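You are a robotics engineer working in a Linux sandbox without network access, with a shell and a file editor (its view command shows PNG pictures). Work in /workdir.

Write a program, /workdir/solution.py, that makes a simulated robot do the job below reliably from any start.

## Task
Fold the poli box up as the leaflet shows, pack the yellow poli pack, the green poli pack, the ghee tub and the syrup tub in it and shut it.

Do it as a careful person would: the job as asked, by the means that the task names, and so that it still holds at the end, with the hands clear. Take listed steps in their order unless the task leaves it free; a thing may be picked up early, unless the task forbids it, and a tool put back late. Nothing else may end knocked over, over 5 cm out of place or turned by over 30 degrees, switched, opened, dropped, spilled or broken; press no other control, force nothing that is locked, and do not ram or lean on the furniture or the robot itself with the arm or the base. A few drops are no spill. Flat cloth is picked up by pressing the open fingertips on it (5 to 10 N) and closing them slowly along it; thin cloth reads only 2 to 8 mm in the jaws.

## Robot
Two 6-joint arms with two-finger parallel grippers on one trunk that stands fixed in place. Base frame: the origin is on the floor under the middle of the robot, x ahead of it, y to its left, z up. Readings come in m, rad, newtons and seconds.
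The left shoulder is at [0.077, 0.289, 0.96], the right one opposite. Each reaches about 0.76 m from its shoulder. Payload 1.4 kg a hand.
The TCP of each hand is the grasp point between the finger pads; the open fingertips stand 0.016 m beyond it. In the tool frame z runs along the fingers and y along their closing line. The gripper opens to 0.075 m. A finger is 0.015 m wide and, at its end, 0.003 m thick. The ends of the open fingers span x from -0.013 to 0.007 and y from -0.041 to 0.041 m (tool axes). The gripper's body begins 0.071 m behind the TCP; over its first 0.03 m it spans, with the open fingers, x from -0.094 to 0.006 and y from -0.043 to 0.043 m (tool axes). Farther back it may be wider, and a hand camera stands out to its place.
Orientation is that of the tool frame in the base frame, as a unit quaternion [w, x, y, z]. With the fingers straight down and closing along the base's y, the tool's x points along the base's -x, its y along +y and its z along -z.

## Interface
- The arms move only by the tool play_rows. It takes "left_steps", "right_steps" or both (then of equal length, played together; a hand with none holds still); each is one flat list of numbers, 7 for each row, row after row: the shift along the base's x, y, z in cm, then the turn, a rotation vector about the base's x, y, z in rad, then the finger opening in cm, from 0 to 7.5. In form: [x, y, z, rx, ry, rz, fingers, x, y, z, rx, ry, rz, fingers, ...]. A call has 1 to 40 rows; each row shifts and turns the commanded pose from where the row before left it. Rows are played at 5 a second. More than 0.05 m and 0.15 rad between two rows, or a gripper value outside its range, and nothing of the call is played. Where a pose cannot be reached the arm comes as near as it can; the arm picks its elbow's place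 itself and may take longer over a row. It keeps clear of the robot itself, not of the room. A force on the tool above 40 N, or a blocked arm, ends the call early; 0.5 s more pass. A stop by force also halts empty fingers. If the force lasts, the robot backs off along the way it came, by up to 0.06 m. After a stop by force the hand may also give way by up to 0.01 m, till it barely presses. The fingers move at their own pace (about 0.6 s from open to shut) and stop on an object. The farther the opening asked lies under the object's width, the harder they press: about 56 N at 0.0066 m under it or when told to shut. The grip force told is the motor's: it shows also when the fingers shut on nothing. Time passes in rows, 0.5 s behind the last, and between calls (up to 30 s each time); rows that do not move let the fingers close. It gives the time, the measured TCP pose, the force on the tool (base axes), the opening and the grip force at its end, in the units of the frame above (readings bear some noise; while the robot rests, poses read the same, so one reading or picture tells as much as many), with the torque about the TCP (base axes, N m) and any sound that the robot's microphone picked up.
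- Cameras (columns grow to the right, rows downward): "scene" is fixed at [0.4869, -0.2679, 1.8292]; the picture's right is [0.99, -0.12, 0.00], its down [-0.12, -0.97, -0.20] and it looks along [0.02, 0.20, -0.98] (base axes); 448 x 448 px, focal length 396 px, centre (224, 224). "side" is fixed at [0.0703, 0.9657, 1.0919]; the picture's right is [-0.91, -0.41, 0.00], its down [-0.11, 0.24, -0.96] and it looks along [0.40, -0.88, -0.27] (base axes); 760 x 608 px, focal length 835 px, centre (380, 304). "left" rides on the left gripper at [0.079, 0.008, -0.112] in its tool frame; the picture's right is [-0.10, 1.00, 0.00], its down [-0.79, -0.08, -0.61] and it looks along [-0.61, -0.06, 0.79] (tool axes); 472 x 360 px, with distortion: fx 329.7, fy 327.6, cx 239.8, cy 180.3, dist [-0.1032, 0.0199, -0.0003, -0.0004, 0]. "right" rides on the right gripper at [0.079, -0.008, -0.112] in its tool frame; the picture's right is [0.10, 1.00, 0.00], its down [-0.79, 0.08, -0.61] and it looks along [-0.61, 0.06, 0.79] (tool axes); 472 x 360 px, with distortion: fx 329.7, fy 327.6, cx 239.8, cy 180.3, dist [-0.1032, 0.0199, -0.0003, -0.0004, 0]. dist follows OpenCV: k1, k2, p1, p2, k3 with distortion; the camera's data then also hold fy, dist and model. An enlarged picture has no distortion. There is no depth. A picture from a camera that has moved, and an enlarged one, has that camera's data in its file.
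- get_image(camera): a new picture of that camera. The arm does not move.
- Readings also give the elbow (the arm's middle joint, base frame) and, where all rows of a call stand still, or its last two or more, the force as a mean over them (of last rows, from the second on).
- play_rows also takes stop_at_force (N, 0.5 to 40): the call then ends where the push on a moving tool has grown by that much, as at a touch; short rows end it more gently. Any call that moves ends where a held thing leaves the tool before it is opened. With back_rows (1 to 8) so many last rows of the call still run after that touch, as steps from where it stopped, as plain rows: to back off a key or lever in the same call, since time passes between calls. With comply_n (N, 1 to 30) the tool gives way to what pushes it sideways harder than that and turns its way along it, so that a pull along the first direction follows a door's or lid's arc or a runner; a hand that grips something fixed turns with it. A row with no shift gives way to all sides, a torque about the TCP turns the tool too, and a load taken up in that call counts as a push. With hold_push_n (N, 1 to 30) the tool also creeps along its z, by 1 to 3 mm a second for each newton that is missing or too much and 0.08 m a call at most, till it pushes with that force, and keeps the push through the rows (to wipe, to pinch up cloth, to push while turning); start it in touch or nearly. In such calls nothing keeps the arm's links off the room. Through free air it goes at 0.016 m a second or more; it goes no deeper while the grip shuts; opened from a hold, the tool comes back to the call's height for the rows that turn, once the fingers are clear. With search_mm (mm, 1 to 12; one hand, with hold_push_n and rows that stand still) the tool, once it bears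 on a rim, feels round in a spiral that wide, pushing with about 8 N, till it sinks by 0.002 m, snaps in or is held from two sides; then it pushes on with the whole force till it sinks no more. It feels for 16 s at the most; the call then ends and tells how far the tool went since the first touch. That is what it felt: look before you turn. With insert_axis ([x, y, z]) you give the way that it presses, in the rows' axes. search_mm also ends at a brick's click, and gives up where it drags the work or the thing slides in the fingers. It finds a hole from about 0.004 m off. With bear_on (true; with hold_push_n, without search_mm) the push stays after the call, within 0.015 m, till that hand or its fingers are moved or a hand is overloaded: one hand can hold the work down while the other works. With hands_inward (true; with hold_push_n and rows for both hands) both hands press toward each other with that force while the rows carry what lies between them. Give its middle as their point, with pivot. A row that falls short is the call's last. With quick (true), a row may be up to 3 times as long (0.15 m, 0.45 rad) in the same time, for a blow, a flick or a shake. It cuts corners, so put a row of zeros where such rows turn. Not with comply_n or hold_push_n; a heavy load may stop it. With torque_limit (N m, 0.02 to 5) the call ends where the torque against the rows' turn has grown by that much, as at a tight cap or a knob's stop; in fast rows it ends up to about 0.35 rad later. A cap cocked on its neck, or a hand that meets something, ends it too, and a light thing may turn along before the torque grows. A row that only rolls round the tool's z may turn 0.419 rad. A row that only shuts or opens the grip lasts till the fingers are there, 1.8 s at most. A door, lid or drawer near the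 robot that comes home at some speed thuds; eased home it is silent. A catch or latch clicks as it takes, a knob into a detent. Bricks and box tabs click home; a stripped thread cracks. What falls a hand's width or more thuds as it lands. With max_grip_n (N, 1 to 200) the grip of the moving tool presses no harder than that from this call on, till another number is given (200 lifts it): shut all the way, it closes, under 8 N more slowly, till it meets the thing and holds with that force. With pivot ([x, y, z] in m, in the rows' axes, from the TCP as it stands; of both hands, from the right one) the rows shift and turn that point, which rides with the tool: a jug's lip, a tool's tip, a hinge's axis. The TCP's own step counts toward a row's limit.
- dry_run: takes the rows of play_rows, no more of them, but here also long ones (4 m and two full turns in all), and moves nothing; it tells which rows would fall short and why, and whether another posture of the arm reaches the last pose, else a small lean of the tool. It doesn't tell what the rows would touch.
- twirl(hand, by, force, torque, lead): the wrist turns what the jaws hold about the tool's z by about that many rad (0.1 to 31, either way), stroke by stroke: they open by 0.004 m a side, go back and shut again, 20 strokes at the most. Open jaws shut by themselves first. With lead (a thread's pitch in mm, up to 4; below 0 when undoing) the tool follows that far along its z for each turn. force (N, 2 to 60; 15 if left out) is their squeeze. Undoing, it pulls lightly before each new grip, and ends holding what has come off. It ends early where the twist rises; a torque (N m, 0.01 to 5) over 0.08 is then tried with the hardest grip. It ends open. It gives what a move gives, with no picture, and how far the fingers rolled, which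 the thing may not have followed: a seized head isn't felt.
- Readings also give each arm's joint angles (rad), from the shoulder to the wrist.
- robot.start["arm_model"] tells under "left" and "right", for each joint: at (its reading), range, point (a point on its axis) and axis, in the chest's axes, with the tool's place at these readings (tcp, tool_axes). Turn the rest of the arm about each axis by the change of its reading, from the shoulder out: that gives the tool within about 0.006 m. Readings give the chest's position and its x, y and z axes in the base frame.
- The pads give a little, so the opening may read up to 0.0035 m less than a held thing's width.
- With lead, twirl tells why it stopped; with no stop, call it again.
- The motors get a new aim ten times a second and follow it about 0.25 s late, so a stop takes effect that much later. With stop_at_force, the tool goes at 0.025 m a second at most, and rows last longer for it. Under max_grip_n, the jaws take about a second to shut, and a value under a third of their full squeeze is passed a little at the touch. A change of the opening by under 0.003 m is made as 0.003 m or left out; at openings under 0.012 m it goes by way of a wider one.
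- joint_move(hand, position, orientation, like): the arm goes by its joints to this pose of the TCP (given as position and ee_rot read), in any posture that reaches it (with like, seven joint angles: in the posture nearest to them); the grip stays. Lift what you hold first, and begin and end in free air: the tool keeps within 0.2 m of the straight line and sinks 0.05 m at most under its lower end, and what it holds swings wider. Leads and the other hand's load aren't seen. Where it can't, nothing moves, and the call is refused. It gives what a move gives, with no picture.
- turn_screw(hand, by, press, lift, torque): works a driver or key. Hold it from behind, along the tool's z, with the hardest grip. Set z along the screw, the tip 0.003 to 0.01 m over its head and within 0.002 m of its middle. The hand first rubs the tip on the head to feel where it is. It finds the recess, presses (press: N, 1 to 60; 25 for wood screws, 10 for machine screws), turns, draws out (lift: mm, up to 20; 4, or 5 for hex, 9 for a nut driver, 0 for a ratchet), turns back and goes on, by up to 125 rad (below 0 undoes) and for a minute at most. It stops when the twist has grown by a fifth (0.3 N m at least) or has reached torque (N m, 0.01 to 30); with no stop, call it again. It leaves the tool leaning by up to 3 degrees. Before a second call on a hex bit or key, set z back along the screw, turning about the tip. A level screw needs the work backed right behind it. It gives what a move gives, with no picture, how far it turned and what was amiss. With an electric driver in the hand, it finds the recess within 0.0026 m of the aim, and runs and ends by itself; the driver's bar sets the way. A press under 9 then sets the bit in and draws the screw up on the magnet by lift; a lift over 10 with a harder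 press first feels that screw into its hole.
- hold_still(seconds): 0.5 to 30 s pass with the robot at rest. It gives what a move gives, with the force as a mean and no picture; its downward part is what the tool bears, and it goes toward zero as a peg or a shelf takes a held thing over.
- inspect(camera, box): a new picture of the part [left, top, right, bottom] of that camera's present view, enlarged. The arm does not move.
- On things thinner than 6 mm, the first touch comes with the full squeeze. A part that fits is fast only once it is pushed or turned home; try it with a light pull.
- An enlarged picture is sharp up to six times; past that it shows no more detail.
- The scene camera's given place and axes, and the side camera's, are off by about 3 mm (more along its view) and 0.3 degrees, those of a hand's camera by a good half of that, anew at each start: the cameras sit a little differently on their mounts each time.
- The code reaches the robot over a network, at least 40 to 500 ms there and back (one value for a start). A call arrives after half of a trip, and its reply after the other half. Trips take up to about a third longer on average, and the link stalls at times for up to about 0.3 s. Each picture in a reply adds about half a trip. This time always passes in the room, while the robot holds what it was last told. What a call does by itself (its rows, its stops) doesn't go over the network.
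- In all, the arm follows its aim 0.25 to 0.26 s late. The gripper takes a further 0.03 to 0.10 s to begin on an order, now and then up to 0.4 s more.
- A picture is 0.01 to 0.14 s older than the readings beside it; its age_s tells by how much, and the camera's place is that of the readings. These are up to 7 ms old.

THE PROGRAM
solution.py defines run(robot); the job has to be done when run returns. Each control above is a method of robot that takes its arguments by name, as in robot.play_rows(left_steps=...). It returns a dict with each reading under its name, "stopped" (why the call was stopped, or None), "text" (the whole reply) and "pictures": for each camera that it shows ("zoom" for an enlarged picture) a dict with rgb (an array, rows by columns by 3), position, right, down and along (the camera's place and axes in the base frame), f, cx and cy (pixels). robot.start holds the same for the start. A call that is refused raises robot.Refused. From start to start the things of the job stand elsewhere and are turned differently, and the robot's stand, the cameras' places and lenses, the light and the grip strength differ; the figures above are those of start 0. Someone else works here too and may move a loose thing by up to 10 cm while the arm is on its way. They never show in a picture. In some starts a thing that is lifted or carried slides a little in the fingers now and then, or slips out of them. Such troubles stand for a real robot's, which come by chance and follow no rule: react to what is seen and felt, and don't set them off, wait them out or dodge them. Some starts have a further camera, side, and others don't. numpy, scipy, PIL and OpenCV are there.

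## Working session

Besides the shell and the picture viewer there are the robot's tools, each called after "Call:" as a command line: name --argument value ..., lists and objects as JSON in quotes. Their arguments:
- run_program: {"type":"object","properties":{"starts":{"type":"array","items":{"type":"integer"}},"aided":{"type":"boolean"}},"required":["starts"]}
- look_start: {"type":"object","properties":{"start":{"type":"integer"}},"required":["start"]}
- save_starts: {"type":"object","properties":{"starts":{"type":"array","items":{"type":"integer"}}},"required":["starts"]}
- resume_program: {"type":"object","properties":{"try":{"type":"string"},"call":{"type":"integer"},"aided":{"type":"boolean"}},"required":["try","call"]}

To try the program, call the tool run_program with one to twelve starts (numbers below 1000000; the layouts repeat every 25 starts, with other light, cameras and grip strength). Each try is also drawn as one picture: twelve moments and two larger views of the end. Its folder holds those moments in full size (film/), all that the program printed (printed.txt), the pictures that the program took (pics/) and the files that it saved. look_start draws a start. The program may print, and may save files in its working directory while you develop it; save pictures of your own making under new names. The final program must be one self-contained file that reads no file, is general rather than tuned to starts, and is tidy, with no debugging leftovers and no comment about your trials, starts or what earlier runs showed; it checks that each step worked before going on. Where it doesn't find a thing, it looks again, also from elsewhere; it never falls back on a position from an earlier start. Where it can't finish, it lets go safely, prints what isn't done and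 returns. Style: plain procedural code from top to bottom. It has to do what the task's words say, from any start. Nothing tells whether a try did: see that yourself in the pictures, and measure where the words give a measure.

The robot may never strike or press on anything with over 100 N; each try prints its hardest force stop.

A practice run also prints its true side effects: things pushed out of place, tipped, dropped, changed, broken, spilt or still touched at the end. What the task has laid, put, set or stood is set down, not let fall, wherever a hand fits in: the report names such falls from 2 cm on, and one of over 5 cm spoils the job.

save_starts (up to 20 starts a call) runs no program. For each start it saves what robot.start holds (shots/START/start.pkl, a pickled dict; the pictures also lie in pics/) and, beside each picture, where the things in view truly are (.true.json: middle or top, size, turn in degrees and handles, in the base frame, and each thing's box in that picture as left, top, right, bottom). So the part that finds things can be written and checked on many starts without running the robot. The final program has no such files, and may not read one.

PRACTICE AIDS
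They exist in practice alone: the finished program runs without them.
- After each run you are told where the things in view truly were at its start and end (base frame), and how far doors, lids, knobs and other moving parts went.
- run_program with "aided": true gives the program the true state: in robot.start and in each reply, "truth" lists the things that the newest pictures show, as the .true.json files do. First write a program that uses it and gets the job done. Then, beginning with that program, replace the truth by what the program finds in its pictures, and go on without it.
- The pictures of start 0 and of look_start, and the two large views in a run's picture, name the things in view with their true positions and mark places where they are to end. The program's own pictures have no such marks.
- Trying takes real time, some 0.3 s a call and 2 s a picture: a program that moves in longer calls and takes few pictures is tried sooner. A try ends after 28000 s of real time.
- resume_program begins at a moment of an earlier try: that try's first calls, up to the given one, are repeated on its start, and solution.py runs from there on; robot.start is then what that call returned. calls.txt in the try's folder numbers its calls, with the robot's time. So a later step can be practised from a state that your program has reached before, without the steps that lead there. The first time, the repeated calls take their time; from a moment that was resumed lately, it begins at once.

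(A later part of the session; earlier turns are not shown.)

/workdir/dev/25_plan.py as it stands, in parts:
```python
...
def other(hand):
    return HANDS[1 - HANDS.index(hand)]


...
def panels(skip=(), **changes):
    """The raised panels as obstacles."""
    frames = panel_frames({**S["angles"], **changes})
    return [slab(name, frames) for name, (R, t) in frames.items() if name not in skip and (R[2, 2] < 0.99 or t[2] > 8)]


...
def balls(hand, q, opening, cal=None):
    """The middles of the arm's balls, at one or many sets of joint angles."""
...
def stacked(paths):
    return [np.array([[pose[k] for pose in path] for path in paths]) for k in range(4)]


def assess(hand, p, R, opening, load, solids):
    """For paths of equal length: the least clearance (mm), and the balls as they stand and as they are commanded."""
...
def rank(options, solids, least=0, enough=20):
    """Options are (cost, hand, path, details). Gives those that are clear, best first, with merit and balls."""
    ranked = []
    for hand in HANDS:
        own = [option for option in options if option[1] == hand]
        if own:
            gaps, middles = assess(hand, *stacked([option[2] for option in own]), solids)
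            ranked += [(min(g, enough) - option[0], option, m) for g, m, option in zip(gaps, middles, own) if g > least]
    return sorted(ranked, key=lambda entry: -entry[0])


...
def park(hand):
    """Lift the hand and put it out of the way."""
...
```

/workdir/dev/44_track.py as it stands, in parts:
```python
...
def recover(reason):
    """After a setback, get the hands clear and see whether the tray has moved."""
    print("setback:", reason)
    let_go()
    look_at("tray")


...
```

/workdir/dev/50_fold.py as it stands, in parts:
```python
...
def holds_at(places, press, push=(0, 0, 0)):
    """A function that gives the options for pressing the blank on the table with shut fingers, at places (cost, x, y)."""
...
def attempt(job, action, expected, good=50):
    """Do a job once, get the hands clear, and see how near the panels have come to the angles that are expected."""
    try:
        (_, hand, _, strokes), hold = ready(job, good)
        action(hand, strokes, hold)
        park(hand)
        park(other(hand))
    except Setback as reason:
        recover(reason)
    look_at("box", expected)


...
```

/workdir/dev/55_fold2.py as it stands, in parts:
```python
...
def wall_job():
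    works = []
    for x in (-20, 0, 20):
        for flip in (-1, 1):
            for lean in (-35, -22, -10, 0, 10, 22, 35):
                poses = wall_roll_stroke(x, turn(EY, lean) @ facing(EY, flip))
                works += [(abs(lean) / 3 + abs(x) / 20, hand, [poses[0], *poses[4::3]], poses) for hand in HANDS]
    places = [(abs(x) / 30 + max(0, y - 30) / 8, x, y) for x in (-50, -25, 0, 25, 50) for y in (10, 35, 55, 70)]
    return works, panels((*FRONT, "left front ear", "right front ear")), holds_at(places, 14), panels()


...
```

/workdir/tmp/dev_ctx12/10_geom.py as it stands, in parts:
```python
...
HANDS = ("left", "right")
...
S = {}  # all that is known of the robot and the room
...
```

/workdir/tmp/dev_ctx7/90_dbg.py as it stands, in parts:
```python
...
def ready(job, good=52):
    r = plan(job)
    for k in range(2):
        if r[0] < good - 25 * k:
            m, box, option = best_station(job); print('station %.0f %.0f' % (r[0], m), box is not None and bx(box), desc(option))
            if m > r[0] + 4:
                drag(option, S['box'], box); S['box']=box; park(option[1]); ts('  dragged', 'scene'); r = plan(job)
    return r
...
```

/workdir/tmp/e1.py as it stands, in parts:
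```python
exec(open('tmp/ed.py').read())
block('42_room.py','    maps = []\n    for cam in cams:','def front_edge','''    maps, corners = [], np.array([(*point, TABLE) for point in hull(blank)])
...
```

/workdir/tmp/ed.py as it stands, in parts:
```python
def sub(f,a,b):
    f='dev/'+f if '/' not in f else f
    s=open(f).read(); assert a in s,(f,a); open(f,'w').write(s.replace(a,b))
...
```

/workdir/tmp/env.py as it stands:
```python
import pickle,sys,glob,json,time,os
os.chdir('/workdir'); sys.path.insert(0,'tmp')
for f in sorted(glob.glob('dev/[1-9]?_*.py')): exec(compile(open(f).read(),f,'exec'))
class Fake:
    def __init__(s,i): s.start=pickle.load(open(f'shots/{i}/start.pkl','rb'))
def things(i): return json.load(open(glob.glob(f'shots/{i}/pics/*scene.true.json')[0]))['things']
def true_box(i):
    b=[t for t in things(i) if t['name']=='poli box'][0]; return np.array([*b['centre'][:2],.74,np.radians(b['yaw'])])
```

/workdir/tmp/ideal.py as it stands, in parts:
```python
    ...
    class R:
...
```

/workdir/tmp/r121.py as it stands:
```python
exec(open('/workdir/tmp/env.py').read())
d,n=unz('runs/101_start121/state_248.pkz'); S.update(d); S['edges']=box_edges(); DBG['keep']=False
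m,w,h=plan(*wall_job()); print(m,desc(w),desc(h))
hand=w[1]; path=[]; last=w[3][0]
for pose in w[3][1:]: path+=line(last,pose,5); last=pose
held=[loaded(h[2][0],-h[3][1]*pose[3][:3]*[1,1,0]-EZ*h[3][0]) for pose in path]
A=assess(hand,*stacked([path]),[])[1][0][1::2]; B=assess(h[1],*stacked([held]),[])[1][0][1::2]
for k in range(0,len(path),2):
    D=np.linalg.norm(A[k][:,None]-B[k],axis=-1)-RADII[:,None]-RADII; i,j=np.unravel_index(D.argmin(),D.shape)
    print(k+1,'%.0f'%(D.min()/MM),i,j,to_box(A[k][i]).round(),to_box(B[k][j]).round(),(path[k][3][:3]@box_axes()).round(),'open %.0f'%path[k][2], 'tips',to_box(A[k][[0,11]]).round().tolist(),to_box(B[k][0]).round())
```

```bash
cd /workdir; cat dev/20_arm.py
```

```text
# ---------------------------------------------------------------- the arms
# A pose is (place of the TCP, tool axes, opening in mm, force and moment that the tool exerts), all as they truly are.

JOINTS = [0, 1, 3, 4, 5, 6]
TIP = 16.0  # mm from the TCP to the fingertips
UPPER_ARM, FOREARM, WRIST_LENGTH, ELBOW_OFFSET = 0.264, 0.2523, 0.074, 0.24
WRIST = np.array([-0.044, 0.0, -0.1663])  # where the last two axes meet, in the tool frame
LINK_WEIGHTS = np.array([0.0, 13.7, 9.8, 4.4, 3.9, 6.9])
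STIFFNESS = np.array([80.0, 80.0, 80.0, 10.0, 10.0, 10.0])
FRICTION = np.radians(0.22)  # how far a joint trails its command
LOAD_FLEX = np.radians([0, 0.01, 0.1, 0.6, 0.6, 0])  # how far a link gives beyond its motor, per N m
MOST_GIVE = 0.1  # with its command much farther off than this, an arm counts as blocked
NO_LOAD = np.zeros(6)
# An arm's errors: joint offsets, joint flex per N m, shift and turn of the camera on the hand, tilt and shift of the foot.
AS_READ = np.zeros(23)
ARM_GUESS = np.r_[np.radians([0, -0.15, 0.2, 0, 0, 0, 0, 0.05, 0.03, 0.62, 0.9, 0]), 0, 0, 0.001, 0, 0, 0, 0, -0.012, 0, 0, 0.001]
ARM_DOUBT = np.r_[np.radians([0.45, 0.25, 0.35, 2, 1.5, 2, 1e-3, 0.02, 0.08, 0.12, 0.2, 1e-3]),
                  0.001, 0.0013, 0.0025, 0.002, 0.002, 0.002, 0.004, 0.004, 0.007, 0.003, 0.002]


def mount(hand, cal):
    """The place and axes of an arm's foot, and the sense in which its upright joints turn."""
    cal = S["cal"][hand] if cal is None else cal
    return S["feet"][hand][0] + cal[20:], rot([cal[18], cal[19], 0]), S["feet"][hand][1]


def forward(hand, q, cal=None):
    """The tool's place and axes, and the joints' points and axes, at one or many sets of joint angles."""
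    foot, M, side = mount(hand, cal)
    ahead, left, up = M.T
    yaw, lean, bend, pitch, sway, roll = np.moveaxis(q, -1, 0)[..., None]
    h, a = np.cos(yaw) * ahead + np.sin(side * yaw) * left, np.cos(yaw) * left - np.sin(side * yaw) * ahead
    pitch = lean + bend + pitch
    upper, fore, d = (np.sin(t) * h + np.cos(t) * up for t in (lean, lean + bend - ELBOW_OFFSET, pitch))
    n = np.sin(pitch) * up - np.cos(pitch) * h
    z = np.sin(sway) * d + side * np.cos(sway) * a
    y = np.sin(sway) * a - side * np.cos(sway) * d
    c, s = np.cos(roll), np.sin(side * roll)
    R = np.stack([s * y - c * n, c * y + s * n, z], -1)
    points = foot + np.cumsum(np.stack([0 * h, 0.02 * h, UPPER_ARM * upper, FOREARM * fore, WRIST_LENGTH * d, 0 * h], -2), -2)
    return points[..., 5, :] - R @ WRIST, R, points, np.stack([side * up + 0 * h, a, a, a, -side * n, side * z], -2)


def inverse(hand, p, R, cal=None):
    """Joint angles for one or many tool poses, and the room (rad) left to the joints' ends."""
    foot, M, side = mount(hand, cal)
    wrist, R = (p + R @ WRIST - foot) @ M, M.T @ R
    z, h = R[..., 2], wrist * [1, 1, 0]
    h /= np.linalg.norm(h, axis=-1, keepdims=True)
    a = cross(EZ, h)
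    pitch = np.arctan2((z * h).sum(-1), z[..., 2]) % (2 * np.pi)
    d = np.sin(pitch)[..., None] * h + np.cos(pitch)[..., None] * EZ
    v = wrist - WRIST_LENGTH * d - 0.02 * h
    span = np.linalg.norm(v, axis=-1)
    lean = np.arctan2((v * h).sum(-1), v[..., 2]) - np.arccos(
        np.clip((span ** 2 + UPPER_ARM ** 2 - FOREARM ** 2) / (2 * span * UPPER_ARM), -1, 1))
    bend = np.arccos(np.clip((span ** 2 - UPPER_ARM ** 2 - FOREARM ** 2) / (2 * UPPER_ARM * FOREARM), -1, 1))
    n = cross(d, a)
    roll = np.arctan2((R[..., 1] * n).sum(-1), -(R[..., 0] * n).sum(-1))
    q = np.stack([side * np.arctan2(h[..., 1], h[..., 0]), lean, bend + ELBOW_OFFSET, pitch - lean - bend - ELBOW_OFFSET,
                  np.pi / 2 - side * np.arcsin(np.clip((z * a).sum(-1), -1, 1)), side * roll], -1)
    return q, np.minimum(joint_room(hand, q - (S["cal"][hand] if cal is None else cal)[:6]), (UPPER_ARM + FOREARM - span) * 8)


def joint_room(hand, q):
    return np.minimum(q - S["ranges"][hand][:, 0], S["ranges"][hand][:, 1] - q).min(-1)


def jacobian(hand, q):
    p, _, points, axes = forward(hand, q)
    return np.concatenate([cross(axes, p[..., None, :] - points), axes], -1)


def joint_errors(hand, q, load=NO_LOAD, cal=None):
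    """By how much the joints truly stand beyond their readings."""
    cal = S["cal"][hand] if cal is None else cal
    p, R, points, axes = forward(hand, q, cal)
    centres = np.vstack([(points[:4] + points[1:5]) / 2, points[5] + np.outer([0.035, 0.065], R[:, 2])])
    moments = np.cumsum((centres * LINK_WEIGHTS[:, None])[::-1], 0)[::-1]
    weights = np.cumsum(LINK_WEIGHTS[::-1])[::-1]
    torques = (np.cross(moments - points * weights[:, None], -EZ) * axes).sum(1)
    return cal[:6] + cal[6:12] * torques - LOAD_FLEX * (np.c_[np.cross(axes, p - points), axes] @ load)


def joints(hand):
    return np.array(S["reply"][hand + "_joint angles"])[JOINTS]


def read_pose(hand):
    return np.array(S["reply"][hand + "_position"]), from_quat(S["reply"][hand + "_ee_rot"])


def gap(hand):
    return S["reply"][hand + "_finger_gap"] / MM


def felt(hand):
    """The force and moment that the tool exerts, from how far the joints stay behind their commands."""
    q = joints(hand)
    J = jacobian(hand, q)
    torques = STIFFNESS * (inverse(hand, *S["sent"][hand], AS_READ)[0] - q - S["lead"][hand])
    scale = np.diag([1, 1, 1, 0.05, 0.05, 0.05]) * 20
    A = J @ scale / (STIFFNESS * FRICTION)[:, None]
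    return scale @ np.linalg.solve(A.T @ A + np.eye(6), A.T @ (torques / (STIFFNESS * FRICTION)))


def true_pose(hand):
    q = joints(hand)
    return forward(hand, q + joint_errors(hand, q, felt(hand)))[:2]


def rebase(hand):
    """Take up the robot's own view that the hand is commanded to where it stands."""
    S["sent"][hand], S["lead"][hand] = read_pose(hand), np.zeros(6)
    S["aim"][hand] = (*true_pose(hand), S["aim"].get(hand, (0, 0, 75.0))[2], NO_LOAD)
    S["unsure"].add(hand)


def begin(robot):
    start = robot.start
    S.update(robot=robot, reply=start, feet={}, ranges={}, cal={"scene": np.zeros(6)}, aim={}, sent={}, lead={}, unsure=set(),
             clicks=0, alarms=0, room={}, paper={}, sights=[], angles=dict.fromkeys(PANELS, 0.0), goods={}, packed=[], quarters=(0, 1, 3))
    for hand in HANDS:
        model = start["arm_model"][hand]
        S["feet"][hand] = np.add(start["chest position"], [*model["point"][0][:2], 0]), model["axis"][0][2]
        S["ranges"][hand] = np.array(model["range"])[JOINTS]
        S["cal"][hand] = ARM_GUESS.copy()
        rebase(hand)


def between(a, b, s):
    """The pose at the fraction s of the way from a to b."""
    return a[0] + (b[0] - a[0]) * s, rot(rotvec(b[1] @ a[1].T) * s) @ a[1], a[2] + (b[2] - a[2]) * s, a[3] + (b[3] - a[3]) * s


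def line(a, b, step=35.0, rows=1):
    """Rows from pose a to pose b, at most step mm apart."""
    angle = np.linalg.norm(rotvec(b[1] @ a[1].T))
    n = int(np.ceil(max(rows, np.linalg.norm(b[0] - a[0]) / (step * MM), angle / min(0.12, step * 0.012),
                        np.linalg.norm(b[3][:3] - a[3][:3]) / 1.5)))
    return [between(a, b, (k + 1) / n) for k in range(n)]


def rows_for(hand, poses):
    """The rows that take a hand through poses, allowing for its errors, its softness and its friction."""
    (p0, R0), rows = S["sent"][hand], []
    q = inverse(hand, *S["aim"][hand][:2])[0]
    for p, R, opening, load in poses:
        before, q = q, inverse(hand, p, R)[0]
        S["lead"][hand] = np.clip(S["lead"][hand] + 2 * (q - before), -FRICTION, FRICTION)
        give = jacobian(hand, q) @ load / STIFFNESS
        share = min(1.0, MOST_GIVE / (np.linalg.norm(forward(hand, q + give)[0] - p) + 1e-9))
        command = q - joint_errors(hand, q, load * share) + give * share + S["lead"][hand]
        p, R = forward(hand, np.clip(command, S["ranges"][hand][:, 0] + [0, 0, 0.3, 0, 0, 0], S["ranges"][hand][:, 1]), AS_READ)[:2]
        shift, spin = p - p0, rotvec(R @ R0.T)
        shift *= min(1.0, 0.049 / (np.linalg.norm(shift) + 1e-9))
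        spin *= min(1.0, 0.148 / (np.linalg.norm(spin) + 1e-9))
        rows += [*(shift * 100), *spin, np.clip(opening / 10, 0, 7.5)]
        p0, R0 = p0 + shift, rot(spin) @ R0
    S["sent"][hand], S["aim"][hand] = (p0, R0), poses[-1]
    return [float(v) for v in rows]


def play(paths, carrying=False, **options):
    """Move the hands through poses, one a row. A move that is cut short is a setback."""
    count, first = max(len(path) for path in paths.values()), 0
    while first < count:
        rows = range(first, min(first + 40, count))
        steps = {hand + "_steps": rows_for(hand, [path[min(k, len(path) - 1)] for k in rows]) for hand, path in paths.items()}
        reply = S["reply"] = S["robot"].play_rows(**steps, **options)
        S["clicks"] += sum(line.count("click") for line in reply["text"].splitlines() if line.startswith("heard"))
        first += len(rows)
        if reply["stopped"] or "hand out of reach" in reply["text"]:
            for hand in paths:
                rebase(hand)
            row = re.search(r"stopped in row (\d+).*left the tool", reply["text"])
            short = np.array(re.findall(r"short by ([\d.]+) m and ([\d.]+) rad", reply["text"]), float)
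            if row and not carrying:
                first = rows[0] + int(row[1])
            elif reply["stopped"] or not len(short) or (short > [0.005, 0.07]).any():
                raise Setback(reply["stopped"] or "a pose was out of reach")


def move(hand, *poses, step=35.0, rows=1, **options):
    path, last = [], S["aim"][hand]
    for pose in poses:
        path += line(last, pose, step, rows)
        last = pose
    play({hand: path}, **options)


def tool(point, axes, opening, at=(0, 0, TIP), force=(0, 0, 0), moment=(0, 0, 0)):
    """The pose that has the tool's point `at` (mm) at `point` and exerts a force there; all else in the box frame."""
    B, arm = box_axes(), axes @ np.asarray(at, float)
    load = np.r_[B @ force, B @ (cross(arm * MM, np.asarray(force)) + moment)]
    return to_world(np.asarray(point, float) - arm), B @ axes, float(opening), load


def heading(hand, p):
    v = p - S["feet"][hand][0]
    return np.degrees(np.arctan2(v[1], v[0]))


def pose_at(hand, q, opening):
    return (*forward(hand, q)[:2], opening, NO_LOAD)


def swing(hand, q0, q1, opening):
    """Rows that turn the joints evenly from q0 to q1."""
    way = np.linalg.norm(forward(hand, q0)[0] - forward(hand, q1)[0])
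    n = int(np.ceil(max(way / 0.03, np.abs(q1 - q0).sum() / 0.16, np.abs(q1 - q0).max() / 0.1, 1)))
    return [pose_at(hand, q0 + (q1 - q0) * (k + 1) / n, opening) for k in range(n)]


def displaced(pose, by):
    return (pose[0] + by, *pose[1:])


def shut(pose):
    return (*pose[:2], 0.0, NO_LOAD)


def raised(pose, height):
    return pose[0] + EZ * max(0.0, TABLE + height * MM - pose[0][2]), pose[1], pose[2], NO_LOAD
```

```bash
cd /workdir; grep -n "holds_at" dev/*.py; OMP_NUM_THREADS=1 python3 tmp/r121.py | cut -c1-110
```

```text
dev/50_fold.py:34:def holds_at(places, press, push=(0, 0, 0)):
dev/52_pry.py:68:    return works, panels((name, *ears_of(name))), holds_at(places, 15, (sign * 5, 0, 0)), solids
dev/55_fold2.py:41:    return works, panels((name, PANELS[name][0])), holds_at(flat_places(), 8), solids
dev/55_fold2.py:130:    return works, panels((*FRONT, "left front ear", "right front ear")), holds_at(places, 14), panels()
dev/57_lid.py:39:    return works, sweeping(states, ("lid", "lid flap")), holds_at(places, 12), sweeping(states), *states[::2]
dev/57_lid.py:67:    return works, sweeping(states, (name, "lid"), ("lid flap",)), holds_at(base_places(), 10), sweeping(states), *states[::3]
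dev/57_lid.py:77:    return works, sweeping(states, ("lid flap", "lid")), holds_at(base_places(), 10), sweeping(states), *states[::3]
61.625 r c4 [-18, -74, 47] t17 r7 l c4 [25, 35, 6] t21 r41
1 69 9 34 [ 49. -69. 129.] [ 55.  49. 159.] [0. 0. 0.] open 70 tips [[-23.0, -62.0, 44.0], [-17.0, -134.0, 27.
3 60 9 34 [ 49. -60. 129.] [ 55.  49. 159.] [0. 0. 0.] open 70 tips [[-23.0, -52.0, 44.0], [-17.0, -124.0, 27.
5 47 9 34 [ 49. -50. 137.] [ 55.  47. 161.] [0. 1. 1.] open 70 tips [[-22.0, -41.0, 52.0], [-16.0, -112.0, 33.
7 34 9 34 [ 49. -39. 143.] [ 56.  45. 164.] [0. 2. 1.] open 70 tips [[-22.0, -28.0, 58.0], [-16.0, -99.0, 38.0
9 20 9 34 [ 49. -27. 147.] [ 56.  43. 167.] [0. 3. 1.] open 70 tips [[-23.0, -15.0, 63.0], [-16.0, -85.0, 41.0
11 7 9 34 [ 47. -15. 150.] [ 57.  41. 169.] [0. 5. 1.] open 70 tips [[-24.0, -2.0, 66.0], [-17.0, -71.0, 42.0]
13 -5 9 34 [ 46.  -3. 150.] [ 57.  39. 172.] [0. 6. 0.] open 70 tips [[-26.0, 12.0, 67.0], [-19.0, -58.0, 42.0
15 15 9 34 [ 49. -23. 151.] [ 56.  42. 168.] [-0.  4.  0.] open 61 tips [[-23.0, -11.0, 67.0], [-17.0, -73.0, 
17 35 24 34 [ 41. -52. 166.] [ 56.  45. 163.] [-0.  2.  0.] open 52 tips [[-20.0, -34.0, 67.0], [-15.0, -88.0,
19 54 24 34 [ 44. -68. 170.] [ 55.  49. 159.] [0. 0. 0.] open 42 tips [[-17.0, -58.0, 69.0], [-13.0, -102.0, 5
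21 46 24 34 [ 42. -62. 155.] [ 55.  47. 162.] [-0.  1. -2.] open 43 tips [[-20.0, -52.0, 55.0], [-17.0, -98.0,
23 41 24 34 [ 39. -56. 140.] [ 56.  45. 164.] [-0.  2. -3.] open 44 tips [[-24.0, -46.0, 41.0], [-20.0, -93.0,
25 39 24 34 [ 37. -50. 125.] [ 56.  43. 166.] [-0.  3. -5.] open 46 tips [[-28.0, -40.0, 27.0], [-24.0, -88.0,
27 42 24 34 [ 36. -49. 117.] [ 56.  44. 165.] [ 0.  3. -5.] open 42 tips [[-28.0, -46.0, 19.0], [-24.0, -91.0,
29 52 24 34 [ 35. -53. 107.] [ 55.  47. 162.] [ 0.  1. -6.] open 40 tips [[-30.0, -57.0, 9.0], [-27.0, -100.0,
31 57 34 34 [ 53. -89. 189.] [ 55.  49. 159.] [-0. -0. -8.] open 36 tips [[-33.0, -67.0, -0.0], [-30.0, -107.0
33 56 34 34 [ 52. -87. 177.] [ 54.  51. 156.] [ 0. -1. -9.] open 31 tips [[-37.0, -80.0, -12.0], [-34.0, -116.
35 57 34 34 [ 50. -86. 163.] [ 54.  54. 153.] [ -0.  -3. -11.] open 28 tips [[-42.0, -93.0, -24.0], [-40.0, -1
37 55 34 34 [ 50. -84. 156.] [ 53.  55. 152.] [ -0.  -4. -12.] open 26 tips [[-44.0, -98.0, -30.0], [-42.0, -1
39 50 34 34 [ 50. -80. 156.] [ 54.  54. 153.] [  0.  -3. -11.] open 23 tips [[-43.0, -96.0, -30.0], [-41.0, -1
41 46 34 34 [ 50. -77. 156.] [ 54.  53. 154.] [ -0.  -2. -11.] open 21 tips [[-41.0, -94.0, -30.0], [-39.0, -1
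```

```bash
cd /workdir; cat dev/45_slide.py
```

```text
# ---------------------------------------------------------------- sliding the box and the tray

GRID = np.array([0.02, 0.02, 0, np.radians(10)])
WAY = np.array([1, 1, 0, 0.15])  # what a shift and a turn count toward the length of a way


def shape_of(name):
    if name == "box":
        return outline_points(S["angles"], step=30)
    rim = along_outline(footprint(np.zeros(4), TRAY)[:, :2] / MM, 15)[0]
    return np.c_[rim, np.full(len(rim), 40)]


def carried(pose, start, end):
    """Where a pose that keeps its place on a thing is when the thing has been moved."""
    M = rot(EZ * (end[3] - start[3]))
    return end[:3] + M @ (pose[0] - start[:3]), M @ pose[1], pose[2], (pose[3].reshape(2, 3) @ M.T).ravel()


def carried_solids(solids, start, end):
    M = rot(EZ * (end[3] - start[3]))
    return [(A @ M.T, b + A @ (M.T @ end[:3] - start[:3]), *rest) for A, b, *rest in solids]


def shift(name, pose):
    """Take note that the box or the tray has moved, with what lies on it."""
    for k in [k for k in S["goods"] if carrier(k) == name]:
        S["goods"][k] = np.r_[to_world(in_frame(S[name], S["goods"][k][:3]), pose), S["goods"][k][3] + pose[3] - S[name][3]]
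    S[name] = pose


def standing_sides():
    return [name for name in SIDES if S["angles"][name] > 70 and S["angles"]["back wall"] + S["angles"]["lid"] < 120]


def ways(name, floor=None):
    """The poses to which the box or the tray can be slid, the lengths of the ways, and a function that gives a way."""
    turns = 18 if name == "tray" or standing_sides() else 0
    index = np.mgrid[-25:26, -30:31, 0:1, -turns:turns + 1][:, :, :, 0]
    poses, points, floor = S[name] + np.moveaxis(index, 0, -1) * GRID, shape_of(name), floor_room(name) if floor is None else floor
    reach = np.min([np.linalg.norm((poses[:, :, 0, :3] - foot)[..., :2], axis=-1) for foot, _ in S["feet"].values()], 0)
    near = (S["top"][cells(poses[:, :, 0])] > 60) & (reach < max(0.62 if name == "box" else 0.7, reach[25, 30] + 0.02))
    near[25, 30] = True
    room = np.full(poses.shape[:3], -np.inf)
    for k in range(room.shape[2]):
        room[near, k] = elbow_room(name, poses[near, k], points, floor)
    free = room > min(room[25, 30, turns] - 2, 8)
    number = np.pad(np.where(free, np.cumsum(free).reshape(free.shape) - 1, -1), 1, constant_values=-1)
    poses, room, links = poses[free], room[free], []
    for step in np.mgrid[-1:2, -1:2, -1:2].reshape(3, -1).T[:13]:
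        a, b = number.ravel(), np.roll(number, step, (0, 1, 2)).ravel()
        a, b = a[(a >= 0) & (b >= 0)], b[(a >= 0) & (b >= 0)]
        links.append((np.linalg.norm((poses[a] - poses[b]) * WAY, axis=1) * (1 + 40 / np.maximum(room[[a, b]].min(0), 2) ** 1.5), a, b))
    length, a, b = (np.concatenate(column) for column in zip(*links))
    grips, banned = handles(name), np.zeros(len(poses), bool)

    def spanned():
        open_ = ~banned[a] & ~banned[b]
        return dijkstra(sparse.csr_matrix((length[open_], (a[open_], b[open_])), (len(poses),) * 2), False, number[26, 31, turns + 1], True)

    def route(pose):
        """The way to a pose, along all of which a hand can take the thing, or None."""
        for _ in range(6):
            lengths, before = spanned()
            chain = [np.linalg.norm((poses - pose) * WAY, axis=1).argmin()]
            if np.isinf(lengths[chain[0]]):
                break
            while before[chain[-1]] >= 0:
                chain.append(before[chain[-1]])
            path, done = poses[chain[::-1]], 0
            while done < len(path) - 1 and (count := next_leg(grips, path[done:], 4)[1]) > 1:
                done += count - 1
            if done == len(path) - 1:
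                return path
            near = np.linalg.norm((poses - path[done + 1]) * WAY, axis=1)
            banned[near < np.linalg.norm((poses - path[max(0, done - 1)]) * WAY, axis=1).clip(0, 0.05)] = True
        return None

    lengths = spanned()[0]
    kept = np.isfinite(lengths) & ((room > 10) | (lengths == 0))
    return poses[kept], lengths[kept], route


def along(option, start, poses, fixed, riding):
    """An option's clearance when the thing that it works on, and the obstacles that ride with it, are at each of many poses."""
    hand, gaps = option[1], np.full(len(poses), -np.inf)
    p, R, opening, load = (a[0] for a in stacked([option[2]]))
    spins = Rotation.from_rotvec((poses[:, 3:] - start[3]) * EZ).as_matrix()
    p, R = (p - start[:3]) @ spins.swapaxes(1, 2) + poses[:, None, :3], spins[:, None] @ R
    fit = np.flatnonzero(inverse(hand, p, R)[1].min(1) > 0.03)
    for part in np.array_split(fit, len(fit) // 300 + 1) if len(fit) else []:
        loads = (load.reshape(-1, 3) @ spins[part].swapaxes(1, 2)).reshape(len(part), -1, 6)
        clear, middles = assess(hand, p[part], R[part], opening + 0 * loads[..., 0], loads, fixed)
        middles = (middles[:, ::2] - poses[part, None, None, :3]) @ spins[part, None] + start[:3]
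        gaps[part] = np.min([clear] + [distance(middles, solid).min(1) / MM for solid in riding], 0)
    return gaps


def rough_merits(options, start, poses, fixed, riding, enough=20):
    """For each of many poses of a thing, the merit of the best option for one hand."""
    merits = np.full(len(poses), -np.inf)
    for option in sorted(options, key=lambda option: option[0]):
        open_ = np.flatnonzero(merits < 0.7 * enough - option[0])
        if len(open_):
            gaps = along(option, start, poses[open_], fixed, riding)
            merits[open_] = np.maximum(merits[open_], np.where(gaps > 0, np.minimum(gaps, enough) - option[0], -np.inf))
    return merits


def on_thing(thing, point, axes, opening):
    """The pose with the fingertips at a point, given in the frame of a thing."""
    M = rot(EZ * thing[3])
    return thing[:3] + M @ (point - axes[:, 2] * TIP) * MM, M @ axes, float(opening), NO_LOAD


def handles(name):
    """Options to slide a thing, the fixed obstacles and those that ride with it. Its details tell how hard a hand presses."""
    grips = []
    if name == "tray":
        riding = [solid(pose, GOODS[k][0]) for k, pose in S["goods"].items() if carrier(k) == "tray"]
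        rim = [(x * 128, y, 90) for x in (-1, 1) for y in (-70, 0, 70)] + [(x, y * 98, 0) for y in (-1, 1) for x in (-100, -45, 45, 100)]
        for x, y, yaw in rim:
            for flip in (0, 180):
                for tilt, sway in ((-42, 0), (-28, 0), (-14, 0), (0, 0), (20, 0), (0, -12), (0, 12), (-20, -12), (-20, 12)):
                    axes = turn(EZ, yaw + flip) @ turn(EX, sway) @ turn(EY, tilt) @ DOWN
                    grip = on_thing(S["tray"], np.array([x, y, 4 + abs(tilt) / 10]), axes, 28)
                    grips.append((abs(tilt) / 6 + abs(sway) / 2, loaded(grip, -EZ * 3), 0))
        fixed = panels()
    else:
        for side in standing_sides():
            for y in (-55, -20, 20, 55):
                for flip in (-1, 1):
                    grips += [(abs(lean) / 5 + abs(y) / 30, tool((PANELS[side][1][0], y, 28), turn(EX, lean) @ facing(EX, flip), 30), 0)
                              for lean in (-35, -18, 0, 18, 35)]
        closed = S["angles"]["back wall"] + S["angles"]["lid"] > 150
        for x, y in [] if grips else [(x, y) for x in (-45, 0, 45) for y in (-40, 5, 50)]:
            for yaw in range(0, 360, 30):
                grips += [(abs(tilt) / 6 + np.hypot(x, y) / 30, tool((x, y, CARD + 1 + 45 * closed + abs(tilt) / 12),
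                                                                      turn(EZ, yaw) @ turn(EY, tilt) @ DOWN, 70), 10) for tilt in (-36, -18, 0, 18)]
        fixed, riding = [tray_solid()], [] if closed else sweeping([{}], SIDES)
    options = [(cost, hand, [raised(grip, 85), grip], press) for cost, grip, press in grips for hand in HANDS]
    return sorted(options, key=lambda option: option[0]), S[name], fixed, riding


def next_leg(grips, path, least):
    """The best option to take a thing along a path, and for how many of its poses that will do."""
    options, start, fixed, riding = grips
    best = (-np.inf, None, 0)
    moved = [(*option[:2], [carried(pose, start, path[0]) for pose in option[2]], option[3]) for option in options]
    riding = carried_solids(riding, start, path[0])
    for merit, option, _ in rank(moved, fixed + riding, least):
        if 12 * len(path) + min(merit, 15 - option[0]) > best[0]:
            gaps = along(option, path[0], path, fixed, riding)
            count = np.argmin(np.r_[gaps, 0] > least)
            best = max(best, (12 * count + gaps[:count].min(initial=15) - option[0], option, count), key=lambda entry: entry[0])
    return best[1:]


def drag(name, option, path):
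    """Pinch a thing or press on it, and take it along a path."""
    _, hand, (above, grip), press = option
    travel(hand, above, 90, name)
    move(hand, grip, step=8)
    held = grip if press else shut(grip)
    poses = [carried(held, path[0], pose) for pose in path]
    if press:
        push = unit((path[-1] - path[0])[:3]) * (0.35 * press + 0.4 * len(S["packed"]))
        way = [loaded(held, -EZ * press), *[loaded(pose, push - EZ * press) for pose in poses], loaded(poses[-1], -EZ * press), poses[-1]]
    else:
        play({hand: [(*held[:3], grip[3])] * 4})
        if not 0.8 < gap(hand) < 7:
            raise Setback("the pinch missed")
        way = poses
    try:
        move(hand, *way, step=12)
    finally:
        p, R = S["aim"][hand][:2]
        shift(name, path[np.argmin([np.linalg.norm(pose[0] - p) + 0.1 * np.linalg.norm(pose[1] - R) for pose in poses])])
    end = (*poses[-1][:2], grip[2], NO_LOAD)
    play({hand: [end] * 4})
    move(hand, raised(end, 85), step=12)


def slide(name, path):
    """Take the box or the tray along a path, with as few grips as will do; where it ends far off the path, a new one is sought."""
    for _ in range(8):
        if path is not None and np.linalg.norm((S[name] - path[0]) * WAY) > 0.025:
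            path = ways(name)[2](path[-1])
        if path is None:
            raise Setback("there is no way to slide the " + name)
        if len(path) < 2:
            return
        path = np.vstack([S[name], path[1:]])
        option, count = next_leg(handles(name), path, 0)
        if count < 2:
            raise Setback("no hand can take the " + name + " farther")
        drag(name, option, path[:count])
        park(option[1])
        look_at(name)
        path = path[count - 1:]
        if len(path) < 2:
            return


def best_station(job, least, enough):
    """The merit of the best place for a job, if it has more than the least, and the way there."""
    start, (boxes, lengths, route) = S["box"], ways("box")
    works, obstacles, holds, hold_obstacles, *shapes = job + (None, [])[len(job) - 2:]
    kept = (np.round((boxes - start)[:, [0, 1, 3]] / GRID[[0, 1, 3]]).sum(1) % 2 == 0) | (len(boxes) < 1500)
    reach = np.array([np.linalg.norm((boxes[:, :3] - foot)[:, :2], axis=1) for foot, _ in S["feet"].values()])
    kept &= (reach.max(0) < 0.68 if holds else True) & (reach.min(0) < 0.56)
    if shapes:
        kept[kept] = elbow_room("box", boxes[kept], swept(shapes)[::2], None, shapes) > 10
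    boxes, costs, tried = boxes[kept], 18 * lengths[kept], []
    hopes = 50 + rough_merits(works, start, boxes, [tray_solid()], obstacles) - costs - 100 * np.maximum(reach.max(0)[kept] - 0.54, 0) * bool(holds)
    while len(boxes) and len(tried) < 70:
        k, best = hopes.argmax(), max([least] + [entry[0] for entry in tried])
        if hopes[k] <= best + 2 or len(tried) > 8 and best > enough:
            break
        S["box"] = boxes[k]
        moved = [(*option[:2], [carried(pose, start, boxes[k]) for pose in option[2]], None) for option in works]
        merit = plan(moved, carried_solids(obstacles, start, boxes[k]), holds, carried_solids(hold_obstacles, start, boxes[k]), *shapes)[0]
        S["box"] = start
        tried.append((merit - costs[k], k))
        off = np.linalg.norm((boxes - boxes[k]) * WAY, axis=1)
        hopes = np.where(off < 0.03, -np.inf, hopes - np.clip(hopes[k] - tried[-1][0], -10, 35) * 0.7 * np.exp(-(off / 0.09) ** 2))
    for merit, k in sorted(tried, reverse=True)[:6]:
        if merit > least and (path := route(boxes[k])) is not None:
            return merit, path
    return -np.inf, None


def stow_tray():
    """Slide the tray out of the way, to where a hand can still take it. Tells whether it has moved."""
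    trays, lengths, route = ways("tray")
    outlines = placed(shape_of("tray")[::3], trays)[..., :2]
    gains = np.minimum(np.linalg.norm(outlines - [0.42, 0.08], axis=-1).min(1), 0.3) - 0.12 * lengths
    better = np.argsort(-gains)[:600]
    better = better[gains[better] > gains[lengths.argmin()] + 0.02]
    options, start, fixed, riding = handles("tray")
    better = better[rough_merits(options, start, trays[better], fixed, riding) > 8]
    path = best_route(trays[better], gains[better], route)
    if path is not None:
        slide("tray", path)
    return path is not None


def best_route(poses, merits, route):
    """The way to the best of these poses that has one, or None."""
    return next((path for k in spread(poses, merits, 6) if (path := route(poses[k])) is not None), None)


def spread(poses, merits, count):
    """Indices of the best poses that lie well apart."""
    merits, chosen = merits.copy(), []
    while len(chosen) < count and np.isfinite(merits).any():
        chosen.append(merits.argmax())
        merits[np.linalg.norm((poses - poses[chosen[-1]]) * WAY, axis=1) < 0.035] = -np.inf
    return np.array(chosen, int)


def ready(job, good=50):
    """Bring the box to a place where a job can be done, and give the options for the two hands."""
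    for _ in range(4):
        here = job()
        merit, work, hold = plan(*here)
        if merit > good:
            break
        better, path = best_station(here, merit + 2, good)
        if max(better, merit) < good - 12 and stow_tray():
            merit, work, hold = plan(*here)
            better, path = best_station(here, merit + 2, good)
        if path is None:
            break
        slide("box", path)
        good, work = min(good, better - 8), None
    if not work:
        raise Setback("there is no room for it")
    return work, hold
```

```bash
cd /workdir; cat > tmp/e.py <<'E'
exec(open('tmp/ed.py').read())
sub('dev/55_fold2.py','[poses[0], *poses[4::3]], poses)','[*poses[:7:3], *poses[7::3]], poses)')
sub('dev/55_fold2.py','holds_at(places, 14), panels()','holds_at(places, 14, (0, -3, 0)), panels()')
sub('dev/25_plan.py','''            gaps, middles = assess(hand, *stacked([option[2] for option in own]), solids)
            ranked += [(min(g, enough) - option[0], option, m) for g, m, option in zip(gaps, middles, own) if g > least]
''','''            p, R, opening, load = stacked([option[2] for option in own])
            gaps, middles = assess(hand, p, R, opening, load, solids)
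            merits = np.minimum(gaps, enough) - [option[0] for option in own]
            for place, axes, _, _ in S["setbacks"][hand]:
                merits -= 8 * (np.linalg.norm(p[:, -1] - place, axis=1) + 0.1 * np.linalg.norm(R[:, -1] - axes, axis=(1, 2)) < 0.025)
            ranked += [entry for g, *entry in zip(gaps, merits, own, middles) if g > least]
''')
sub('dev/25_plan.py','''Gives those that are clear, best first, with merit and balls."""''','''Gives those that are clear, best first, with merit and balls.

    An option that has led to a setback has less merit from then on.
    """''')
sub('dev/20_arm.py','clicks=0, alarms=0,','setbacks={hand: [] for hand in HANDS}, clicks=0, alarms=0,')
sub('dev/50_fold.py','''    try:
        (_, hand, _, strokes), hold = ready(job, good)
        action(hand, strokes, hold)
        park(hand)
        park(other(hand))
    except Setback as reason:
        recover(reason)
''','''    chosen = []
    try:
        (_, hand, _, strokes), hold = chosen = ready(job, good)
        action(hand, strokes, hold)
        park(hand)
        park(other(hand))
    except Setback as reason:
        for _, hand, path, _ in filter(None, chosen):
            S["setbacks"][hand].append(path[-1])
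        recover(reason)
''')
E
python3 tmp/e.py; cat dev/90_dbg.py; cat tmp/ideal.py
```

```text
import pickle, time, zlib, sys, traceback
np.set_printoptions(precision=1, suppress=True, linewidth=200)
DBG = dict(q=None, truth=[], T={}, n=0, t0=time.time(), keep=True)
class Counter:
    def __init__(s, r, n=0): s.r = r; s.n = n; s.start = getattr(r, "start", None); s.Refused = getattr(r, "Refused", None)
    def __getattr__(s, k):
        def f(**kw):
            s.n += 1
            s.last = getattr(s.r, k)(**kw)
            odd = [l for l in s.last['text'].split('\n') if l and not l.startswith(('left_', 'right_', 'chest', 't:', 'left joints', 'right joints', 'stops so far'))]
            if odd and k in ('play_rows', 'hold_still', 'joint_move'):
                print('   >>', s.n, '/'.join(f.name for f in traceback.extract_stack()[-3:-7:-1]), [l[:150] for l in odd])
            if s.last.get('pictures'): DBG['truth'] = s.last.get('truth', [])
            return s.last
        return f
def slim(): return {k: v for k, v in S.items() if k != 'robot'}
def save(tag):
    if DBG['keep']: open(f'state_{S["robot"].n}.pkz', 'wb').write(zlib.compress(pickle.dumps((slim(), S['robot'].n)), 1))
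    print('@%d %s t=%.0f real=%.0f' % (S['robot'].n, tag, S['reply'].get('t', 0), time.time() - DBG['t0']))
def unz(path): return pickle.loads(zlib.decompress(open(path, 'rb').read()))
def load(robot, path):
    d, n = unz(path); S.update(d); S['robot'] = Counter(robot, n); S['edges'] = box_edges()
AB = lambda n: ''.join(w[0] for w in n.split()).upper()
def ang(A=None): return ' '.join('%s=%.0f' % (AB(k), v) for k, v in (A or S['angles']).items() if abs(v) > .5)
def desc(o):
    if o is None: return None
    p, R = o[2][min(1, len(o[2]) - 1)][:2]; q = inverse(o[1], p, R)[0]
    return '%s c%.0f %s t%d r%d' % (o[1][0], o[0], to_box(p + R[:, 2] * .016).round().astype(int).tolist(), np.degrees(np.arccos(-R[2, 2])), np.degrees(q[5]))
def lag(h):
    p, R = true_pose(h)[:2]; a = S['aim'][h]; B = box_axes()
    return 'lag %s %+.0fd F %s' % (((p + R[:, 2] * .016 - a[0] - a[1][:, 2] * .016) @ B / MM).round().astype(int), np.degrees(rotvec(R @ a[1].T) @ B[:, 0]), (felt(h)[:3] @ B).round().astype(int))
def bx(b): return np.round(b * [1000, 1000, 0, 57.3])[[0, 1, 3]].astype(int).tolist()
def side(at=(0, 0, 40), size=0.3):
    if 'side' not in S['robot'].start['pictures'] and 'side' not in S: return
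    c = camera_of(S.setdefault('side', S['robot'].start['pictures'].get('side'))); P = to_world(at); u = project(c, P); s = size / 2 * c['f'] / ((P - c['position']) @ c['axes'][:, 2])
    H, W = c['rgb'].shape[:2]; s = min(s, H / 2 - 1); u = np.clip(u, s, [W - s, H - s])
    return S['robot'].inspect(camera='side', box=[int(u[0] - s), int(u[1] - s), int(u[0] + s), int(u[1] + s)])
def wrap(name):
    def deco(f):
        old = globals()[name]
        def g(*a, **k): return f(old, *a, **k)
        g.__name__ = name; globals()[name] = g
    return deco
@wrap('track_box')
def _(f, *a): DBG['q'] = f(*a); return DBG['q']
@wrap('locate')
def _(f, *a): r = f(*a); DBG['q'] = r[1]; return r
@wrap('fit_blank')
def _(f, *a): r = f(*a); print('%.2f' % r[2], end=' '); return r
@wrap('solve_calibration')
def _(f):
    r = f()
    if len(r) > 9: DBG['miss'] = np.round(r).astype(int).tolist()
    return r
@wrap('calibrate')
def _(f, *a): r = f(*a); print('\ncal', r, DBG.get('miss'), bx(S['box']), 'z %.1f' % (S['box'][2] * 1000)); return r
@wrap('measure')
def _(f, name, cam, reach, spin, expected={}):
    start, A = place_of(name).copy(), dict(S['angles']); small = {k: pickle.loads(pickle.dumps(S[k])) for k in ('box', 'angles', 'goods', 'tray', 'paper', 'room', 'cal', 'feet', 'packed')}
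    t = time.process_time(); ok = f(name, cam, reach, spin, expected); T = DBG['truth']; p = place_of(name)
    if DBG['keep']: open(f'm_{S["robot"].n}_{AB(name)}.pkz', 'wb').write(zlib.compress(pickle.dumps((small, name, cam, reach, spin, expected, T)), 1))
    s = '    see %s #%d%s%s q%.2f %s d%s' % (AB(name) if name in GOODS else name, S['robot'].n, ' ' + cam['hand'] if 'hand' in cam else '', ' WIDE' * (reach > .1), DBG['q'], '' if ok else 'NO', bx(p - start))
    own = [t for t in T if t['name'] == ('poli box' if name == 'box' else 'poli pack' if 'pack' in name else name)]
    if own:
        t = min(own, key=lambda t: np.linalg.norm(t['centre'][:2] - p[:2])); e = p - np.r_[t['centre'], np.radians(t['yaw'])]
        e[3] = (e[3] + np.pi / 2) % np.pi - np.pi / 2; s += ' err%s' % bx(e) + (' tilt%d' % t['tilt'] if t.get('tilt') else '')
    if name == 'box':
        now = {t['name'][9:]: t['now'] for t in T if 'now' in t}
        s += ' ' + ' '.join('%s=%.0f%s' % (AB(k), v, '(%.0f)' % now[k] if k in now else '') for k, v in S['angles'].items() if k in expected or abs(v - A[k]) > 3 or abs(v - now.get(k, v)) > 4)
    print(s); return ok
@wrap('ready')
def _(f, *a): t = time.process_time(); w, h = f(*a); print('  ready', bx(S['box']), 'merit %.0f' % DBG['m'], desc(w), desc(h), 'cpu %.0f' % (time.process_time() - t)); return w, h
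@wrap('plan')
def _(f, *a): r = f(*a); DBG['m'] = r[0]; return r
@wrap('attempt')
def _(f, job, action, expected, *a): print(action.__name__, ang(expected) if expected else ''); f(job, action, expected, *a); save('done')
@wrap('slide')
def _(f, name, path): print('  slide', name, bx(S[name]), '->', None if path is None else bx(path[-1])); f(name, path)
@wrap('pack_one')
def _(f, name, pick, place): print('pack', name, desc(pick), desc(place), pick[3], place[3]); f(name, pick, place)
for _k, _f in list(STEPS.items()):
    def _g(_f=_f, _k=_k): print('==', _k); globals()[_f.__name__](); save('stage ' + _k)
    STEPS[_k] = _g
_run = run
@wrap('move')
def _(f, hand, *a, **k):
    if DBG['keep'] and sys._getframe(2).f_code.co_name == 'drag' and len(a) > 2 and a[0][3].any():
        f(hand, *a[:-2], **k); print('      drag', lag(hand)); a = a[-2:]
    f(hand, *a, **k)
@wrap('work')
def _(f, hand, *a): f(hand, *a); print('      work', lag(hand)) if 'sent' in S and DBG['keep'] else 0
def run(robot):
    sys.stdout = open('log.txt', 'w', buffering=1)
    try: _run(Counter(robot))
    except Exception: traceback.print_exc(file=sys.stdout)
    print('END', S['robot'].n, 'real %.0f' % (time.time() - DBG['t0']), ang())
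def resume(robot, path, first, last=None):
    sys.stdout = open('log.txt', 'w', buffering=1)
    load(robot, path); names = list(STEPS)
    try:
        for k in names[first:last]: STEPS[k]()
        if last is None: let_go(); tray_home()
    except Exception: traceback.print_exc(file=sys.stdout)
    print('END', S['robot'].n, ang())
def peek(tag, *hands):
    r = S['reply']; now = {}
    for h in hands:
        T = S['robot'].get_image(camera=h).get('truth', []); now.update({t['name'][9:]: t['now'] for t in T if 'now' in t})
        b = [t for t in T if t['name'] == 'poli box']
        if b: now['box'] = (to_box(np.array(b[0]['centre'])).round().astype(int).tolist(), round((b[0]['yaw'] - np.degrees(S['box'][3]) + 90) % 180 - 90), b[0].get('tilt', 0))
    print('  peek', tag, '#%d' % S['robot'].n, ' '.join('%s gap %.1f f %.0f %s' % (h[0], gap(h), r[h + '_finger_force'], lag(h)) for h in hands), '|', ' '.join('%s=%s' % (AB(k), round(v) if k != 'box' else v) for k, v in now.items()))
import pickle,sys,glob,json,time,os
os.chdir('/workdir'); sys.path.insert(0,'tmp')
src=open('tmp/env.py').read()
if os.environ.get('SNAP'): src=src.replace("'dev/","'tmp/snap/")
exec(src)
import traceback
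DBG['keep']=False
def save(tag): pass
def look_at(name,expected={}): S['angles'].update({k:(54 if k in EARS and DBG.get('half') and v>0 else v) for k,v in expected.items()} if name=='box' and not DBG.pop('failed',0) else {}); DBG['half']=0
def make_sure(name): pass
def measure(*a): return True
def hand_picture(h): return None
def corrected(c): return c
@wrap('let_go')
def _(f): DBG['failed']=1; f()
@wrap('pinch_and_turn')
def _(f,hand,strokes,hold,dwell=0.):
    DBG['half']=np.linalg.norm(sum(rotvec(b[1]@a[1].T) for a,b in zip(strokes[1],strokes[1][1:])))<np.radians(125) and DBG.get('ear0'); f(hand,strokes,hold,dwell)
@wrap('ear_job')
def _(f,name): DBG['ear0']=S['angles'][name]<20; return f(name)
def setup_ideal(i):
    f=Fake(i); begin(f); S['box']=true_box(i); c=camera_of(f.start['pictures']['scene']); c['hidden']=robot_mask(c); cams=[c]
    S['paper']['scene']=None
    g=sorted(glob.glob(f'runs/053_start{i}/state_cal.pkl'))
    if g:
        d=pickle.load(open(g[-1],'rb'))[0]
        if 'first' in d: cams.append(d['scene'])
    read_room(cams); T=things(i)
    pk=[t for t in T if t['name']=='poli pack']; tb=[t for t in T if 'tub' in t['name']]
    S['home']=S['tray'].copy()
    if len(pk)==2 and len(tb)==2:
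        pk.sort(key=lambda a:-np.linalg.norm(np.array(a['centre'])-np.mean([t['centre'] for t in tb],0)))
        for n,t in zip(list(GOODS)[:2]+[t['name'] for t in tb],pk+tb): S['goods'][n]=np.r_[t['centre'][:2],.744,np.radians(t['yaw'])]
    else:
        print('goods guessed'); sg=1 if (rot(EZ*S['tray'][3])@EX)[0]>0 else -1
        for n,(x,y) in zip(GOODS,((85,0),(0,0),(-82,45),(-82,-45))): S['goods'][n]=np.r_[to_world((sg*x,y,4),S['tray']),S['tray'][3]+np.pi/2]
    for h in HANDS: S['aim'][h]=pose_at(h,PARKED,75.)
    class R:
        def hold_still(s,**k): return S['reply']
    S['robot']=R(); S['unsure']=set(); S['clicks']=2; S['rows']=0
def play(paths,carrying=False,**o):
    S['rows']+=max(map(len,paths.values()))
    B={}
    for h,path in paths.items():
        p,R,op,load=(a[0] for a in stacked([path])); q,room=inverse(h,p,R); B[h]=balls(h,q,op); fn=traceback.extract_stack()[-2:-6:-1]
        where='/'.join(f.name for f in fn)
        if room.min()<0.005: print('   !! reach',h,where,int(room.argmin()),len(path),np.degrees(q[room.argmin()]).round())
        for n,sol in {'shelf':SHELF,**S['room']}.items():
            d=distance(B[h],sol).min()/MM
            if d<-2: print('   !! hit',n,h,where,round(d))
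        S['aim'][h]=path[-1]
    for h in HANDS: B.setdefault(h,standing(h)[0])
    n=max(len(b) for b in B.values()); a,b=(B[h][np.minimum(np.arange(n),len(B[h])-1)][:,BIG_BALLS] for h in HANDS)
    d=(np.linalg.norm(a[:,:,None]-b[:,None],axis=-1)-RADII[BIG_BALLS][:,None]-RADII[BIG_BALLS]).min()/MM
    if d<-2: print('   !! arms',where,round(d))
def gap(h):
    n=traceback.extract_stack()[-2].name
    return {'roll_wall':8.5,'held':44,'pry':55,'robot_mask':75}.get(n,2.)
_rp=read_pose
def read_pose(h): return S['sent'][h] if h in S['sent'] else _rp(h)
def dump_state(i,tag): pickle.dump({k:v for k,v in S.items() if k not in('robot','reply')},open(f'tmp/ideal/{i}_{tag}.pkl','wb'))
STAGES=['fold_sides','fold_ears','fold_front','fold_lid','pack_goods','shut_box','tray_home']
def go(i,first=0,last=7):
    setup_ideal(i)
    if first: S.update(pickle.load(open(f'tmp/ideal/{i}_{first}.pkl','rb')))
    print('=== layout',i,bx(S['box']),bx(S['tray']))
    for k in range(first,last):
        t=time.time()
        try: globals()[STAGES[k]]()
        except Trouble as e: print('TROUBLE',e); dump_state(i,'x'); return
        print('--',STAGES[k],'%.0fs'%(time.time()-t),'rows',S['rows'],flush=True); dump_state(i,k+1)
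    print('DONE',i)
if __name__=='__main__' and len(sys.argv)>3:
    for i in sys.argv[3:]:
        sys.stdout=open(f'tmp/ideal/{i}.txt','w',buffering=1)
        try: go(int(i),int(sys.argv[1]),int(sys.argv[2]))
        except Exception: traceback.print_exc(file=sys.stdout)
```

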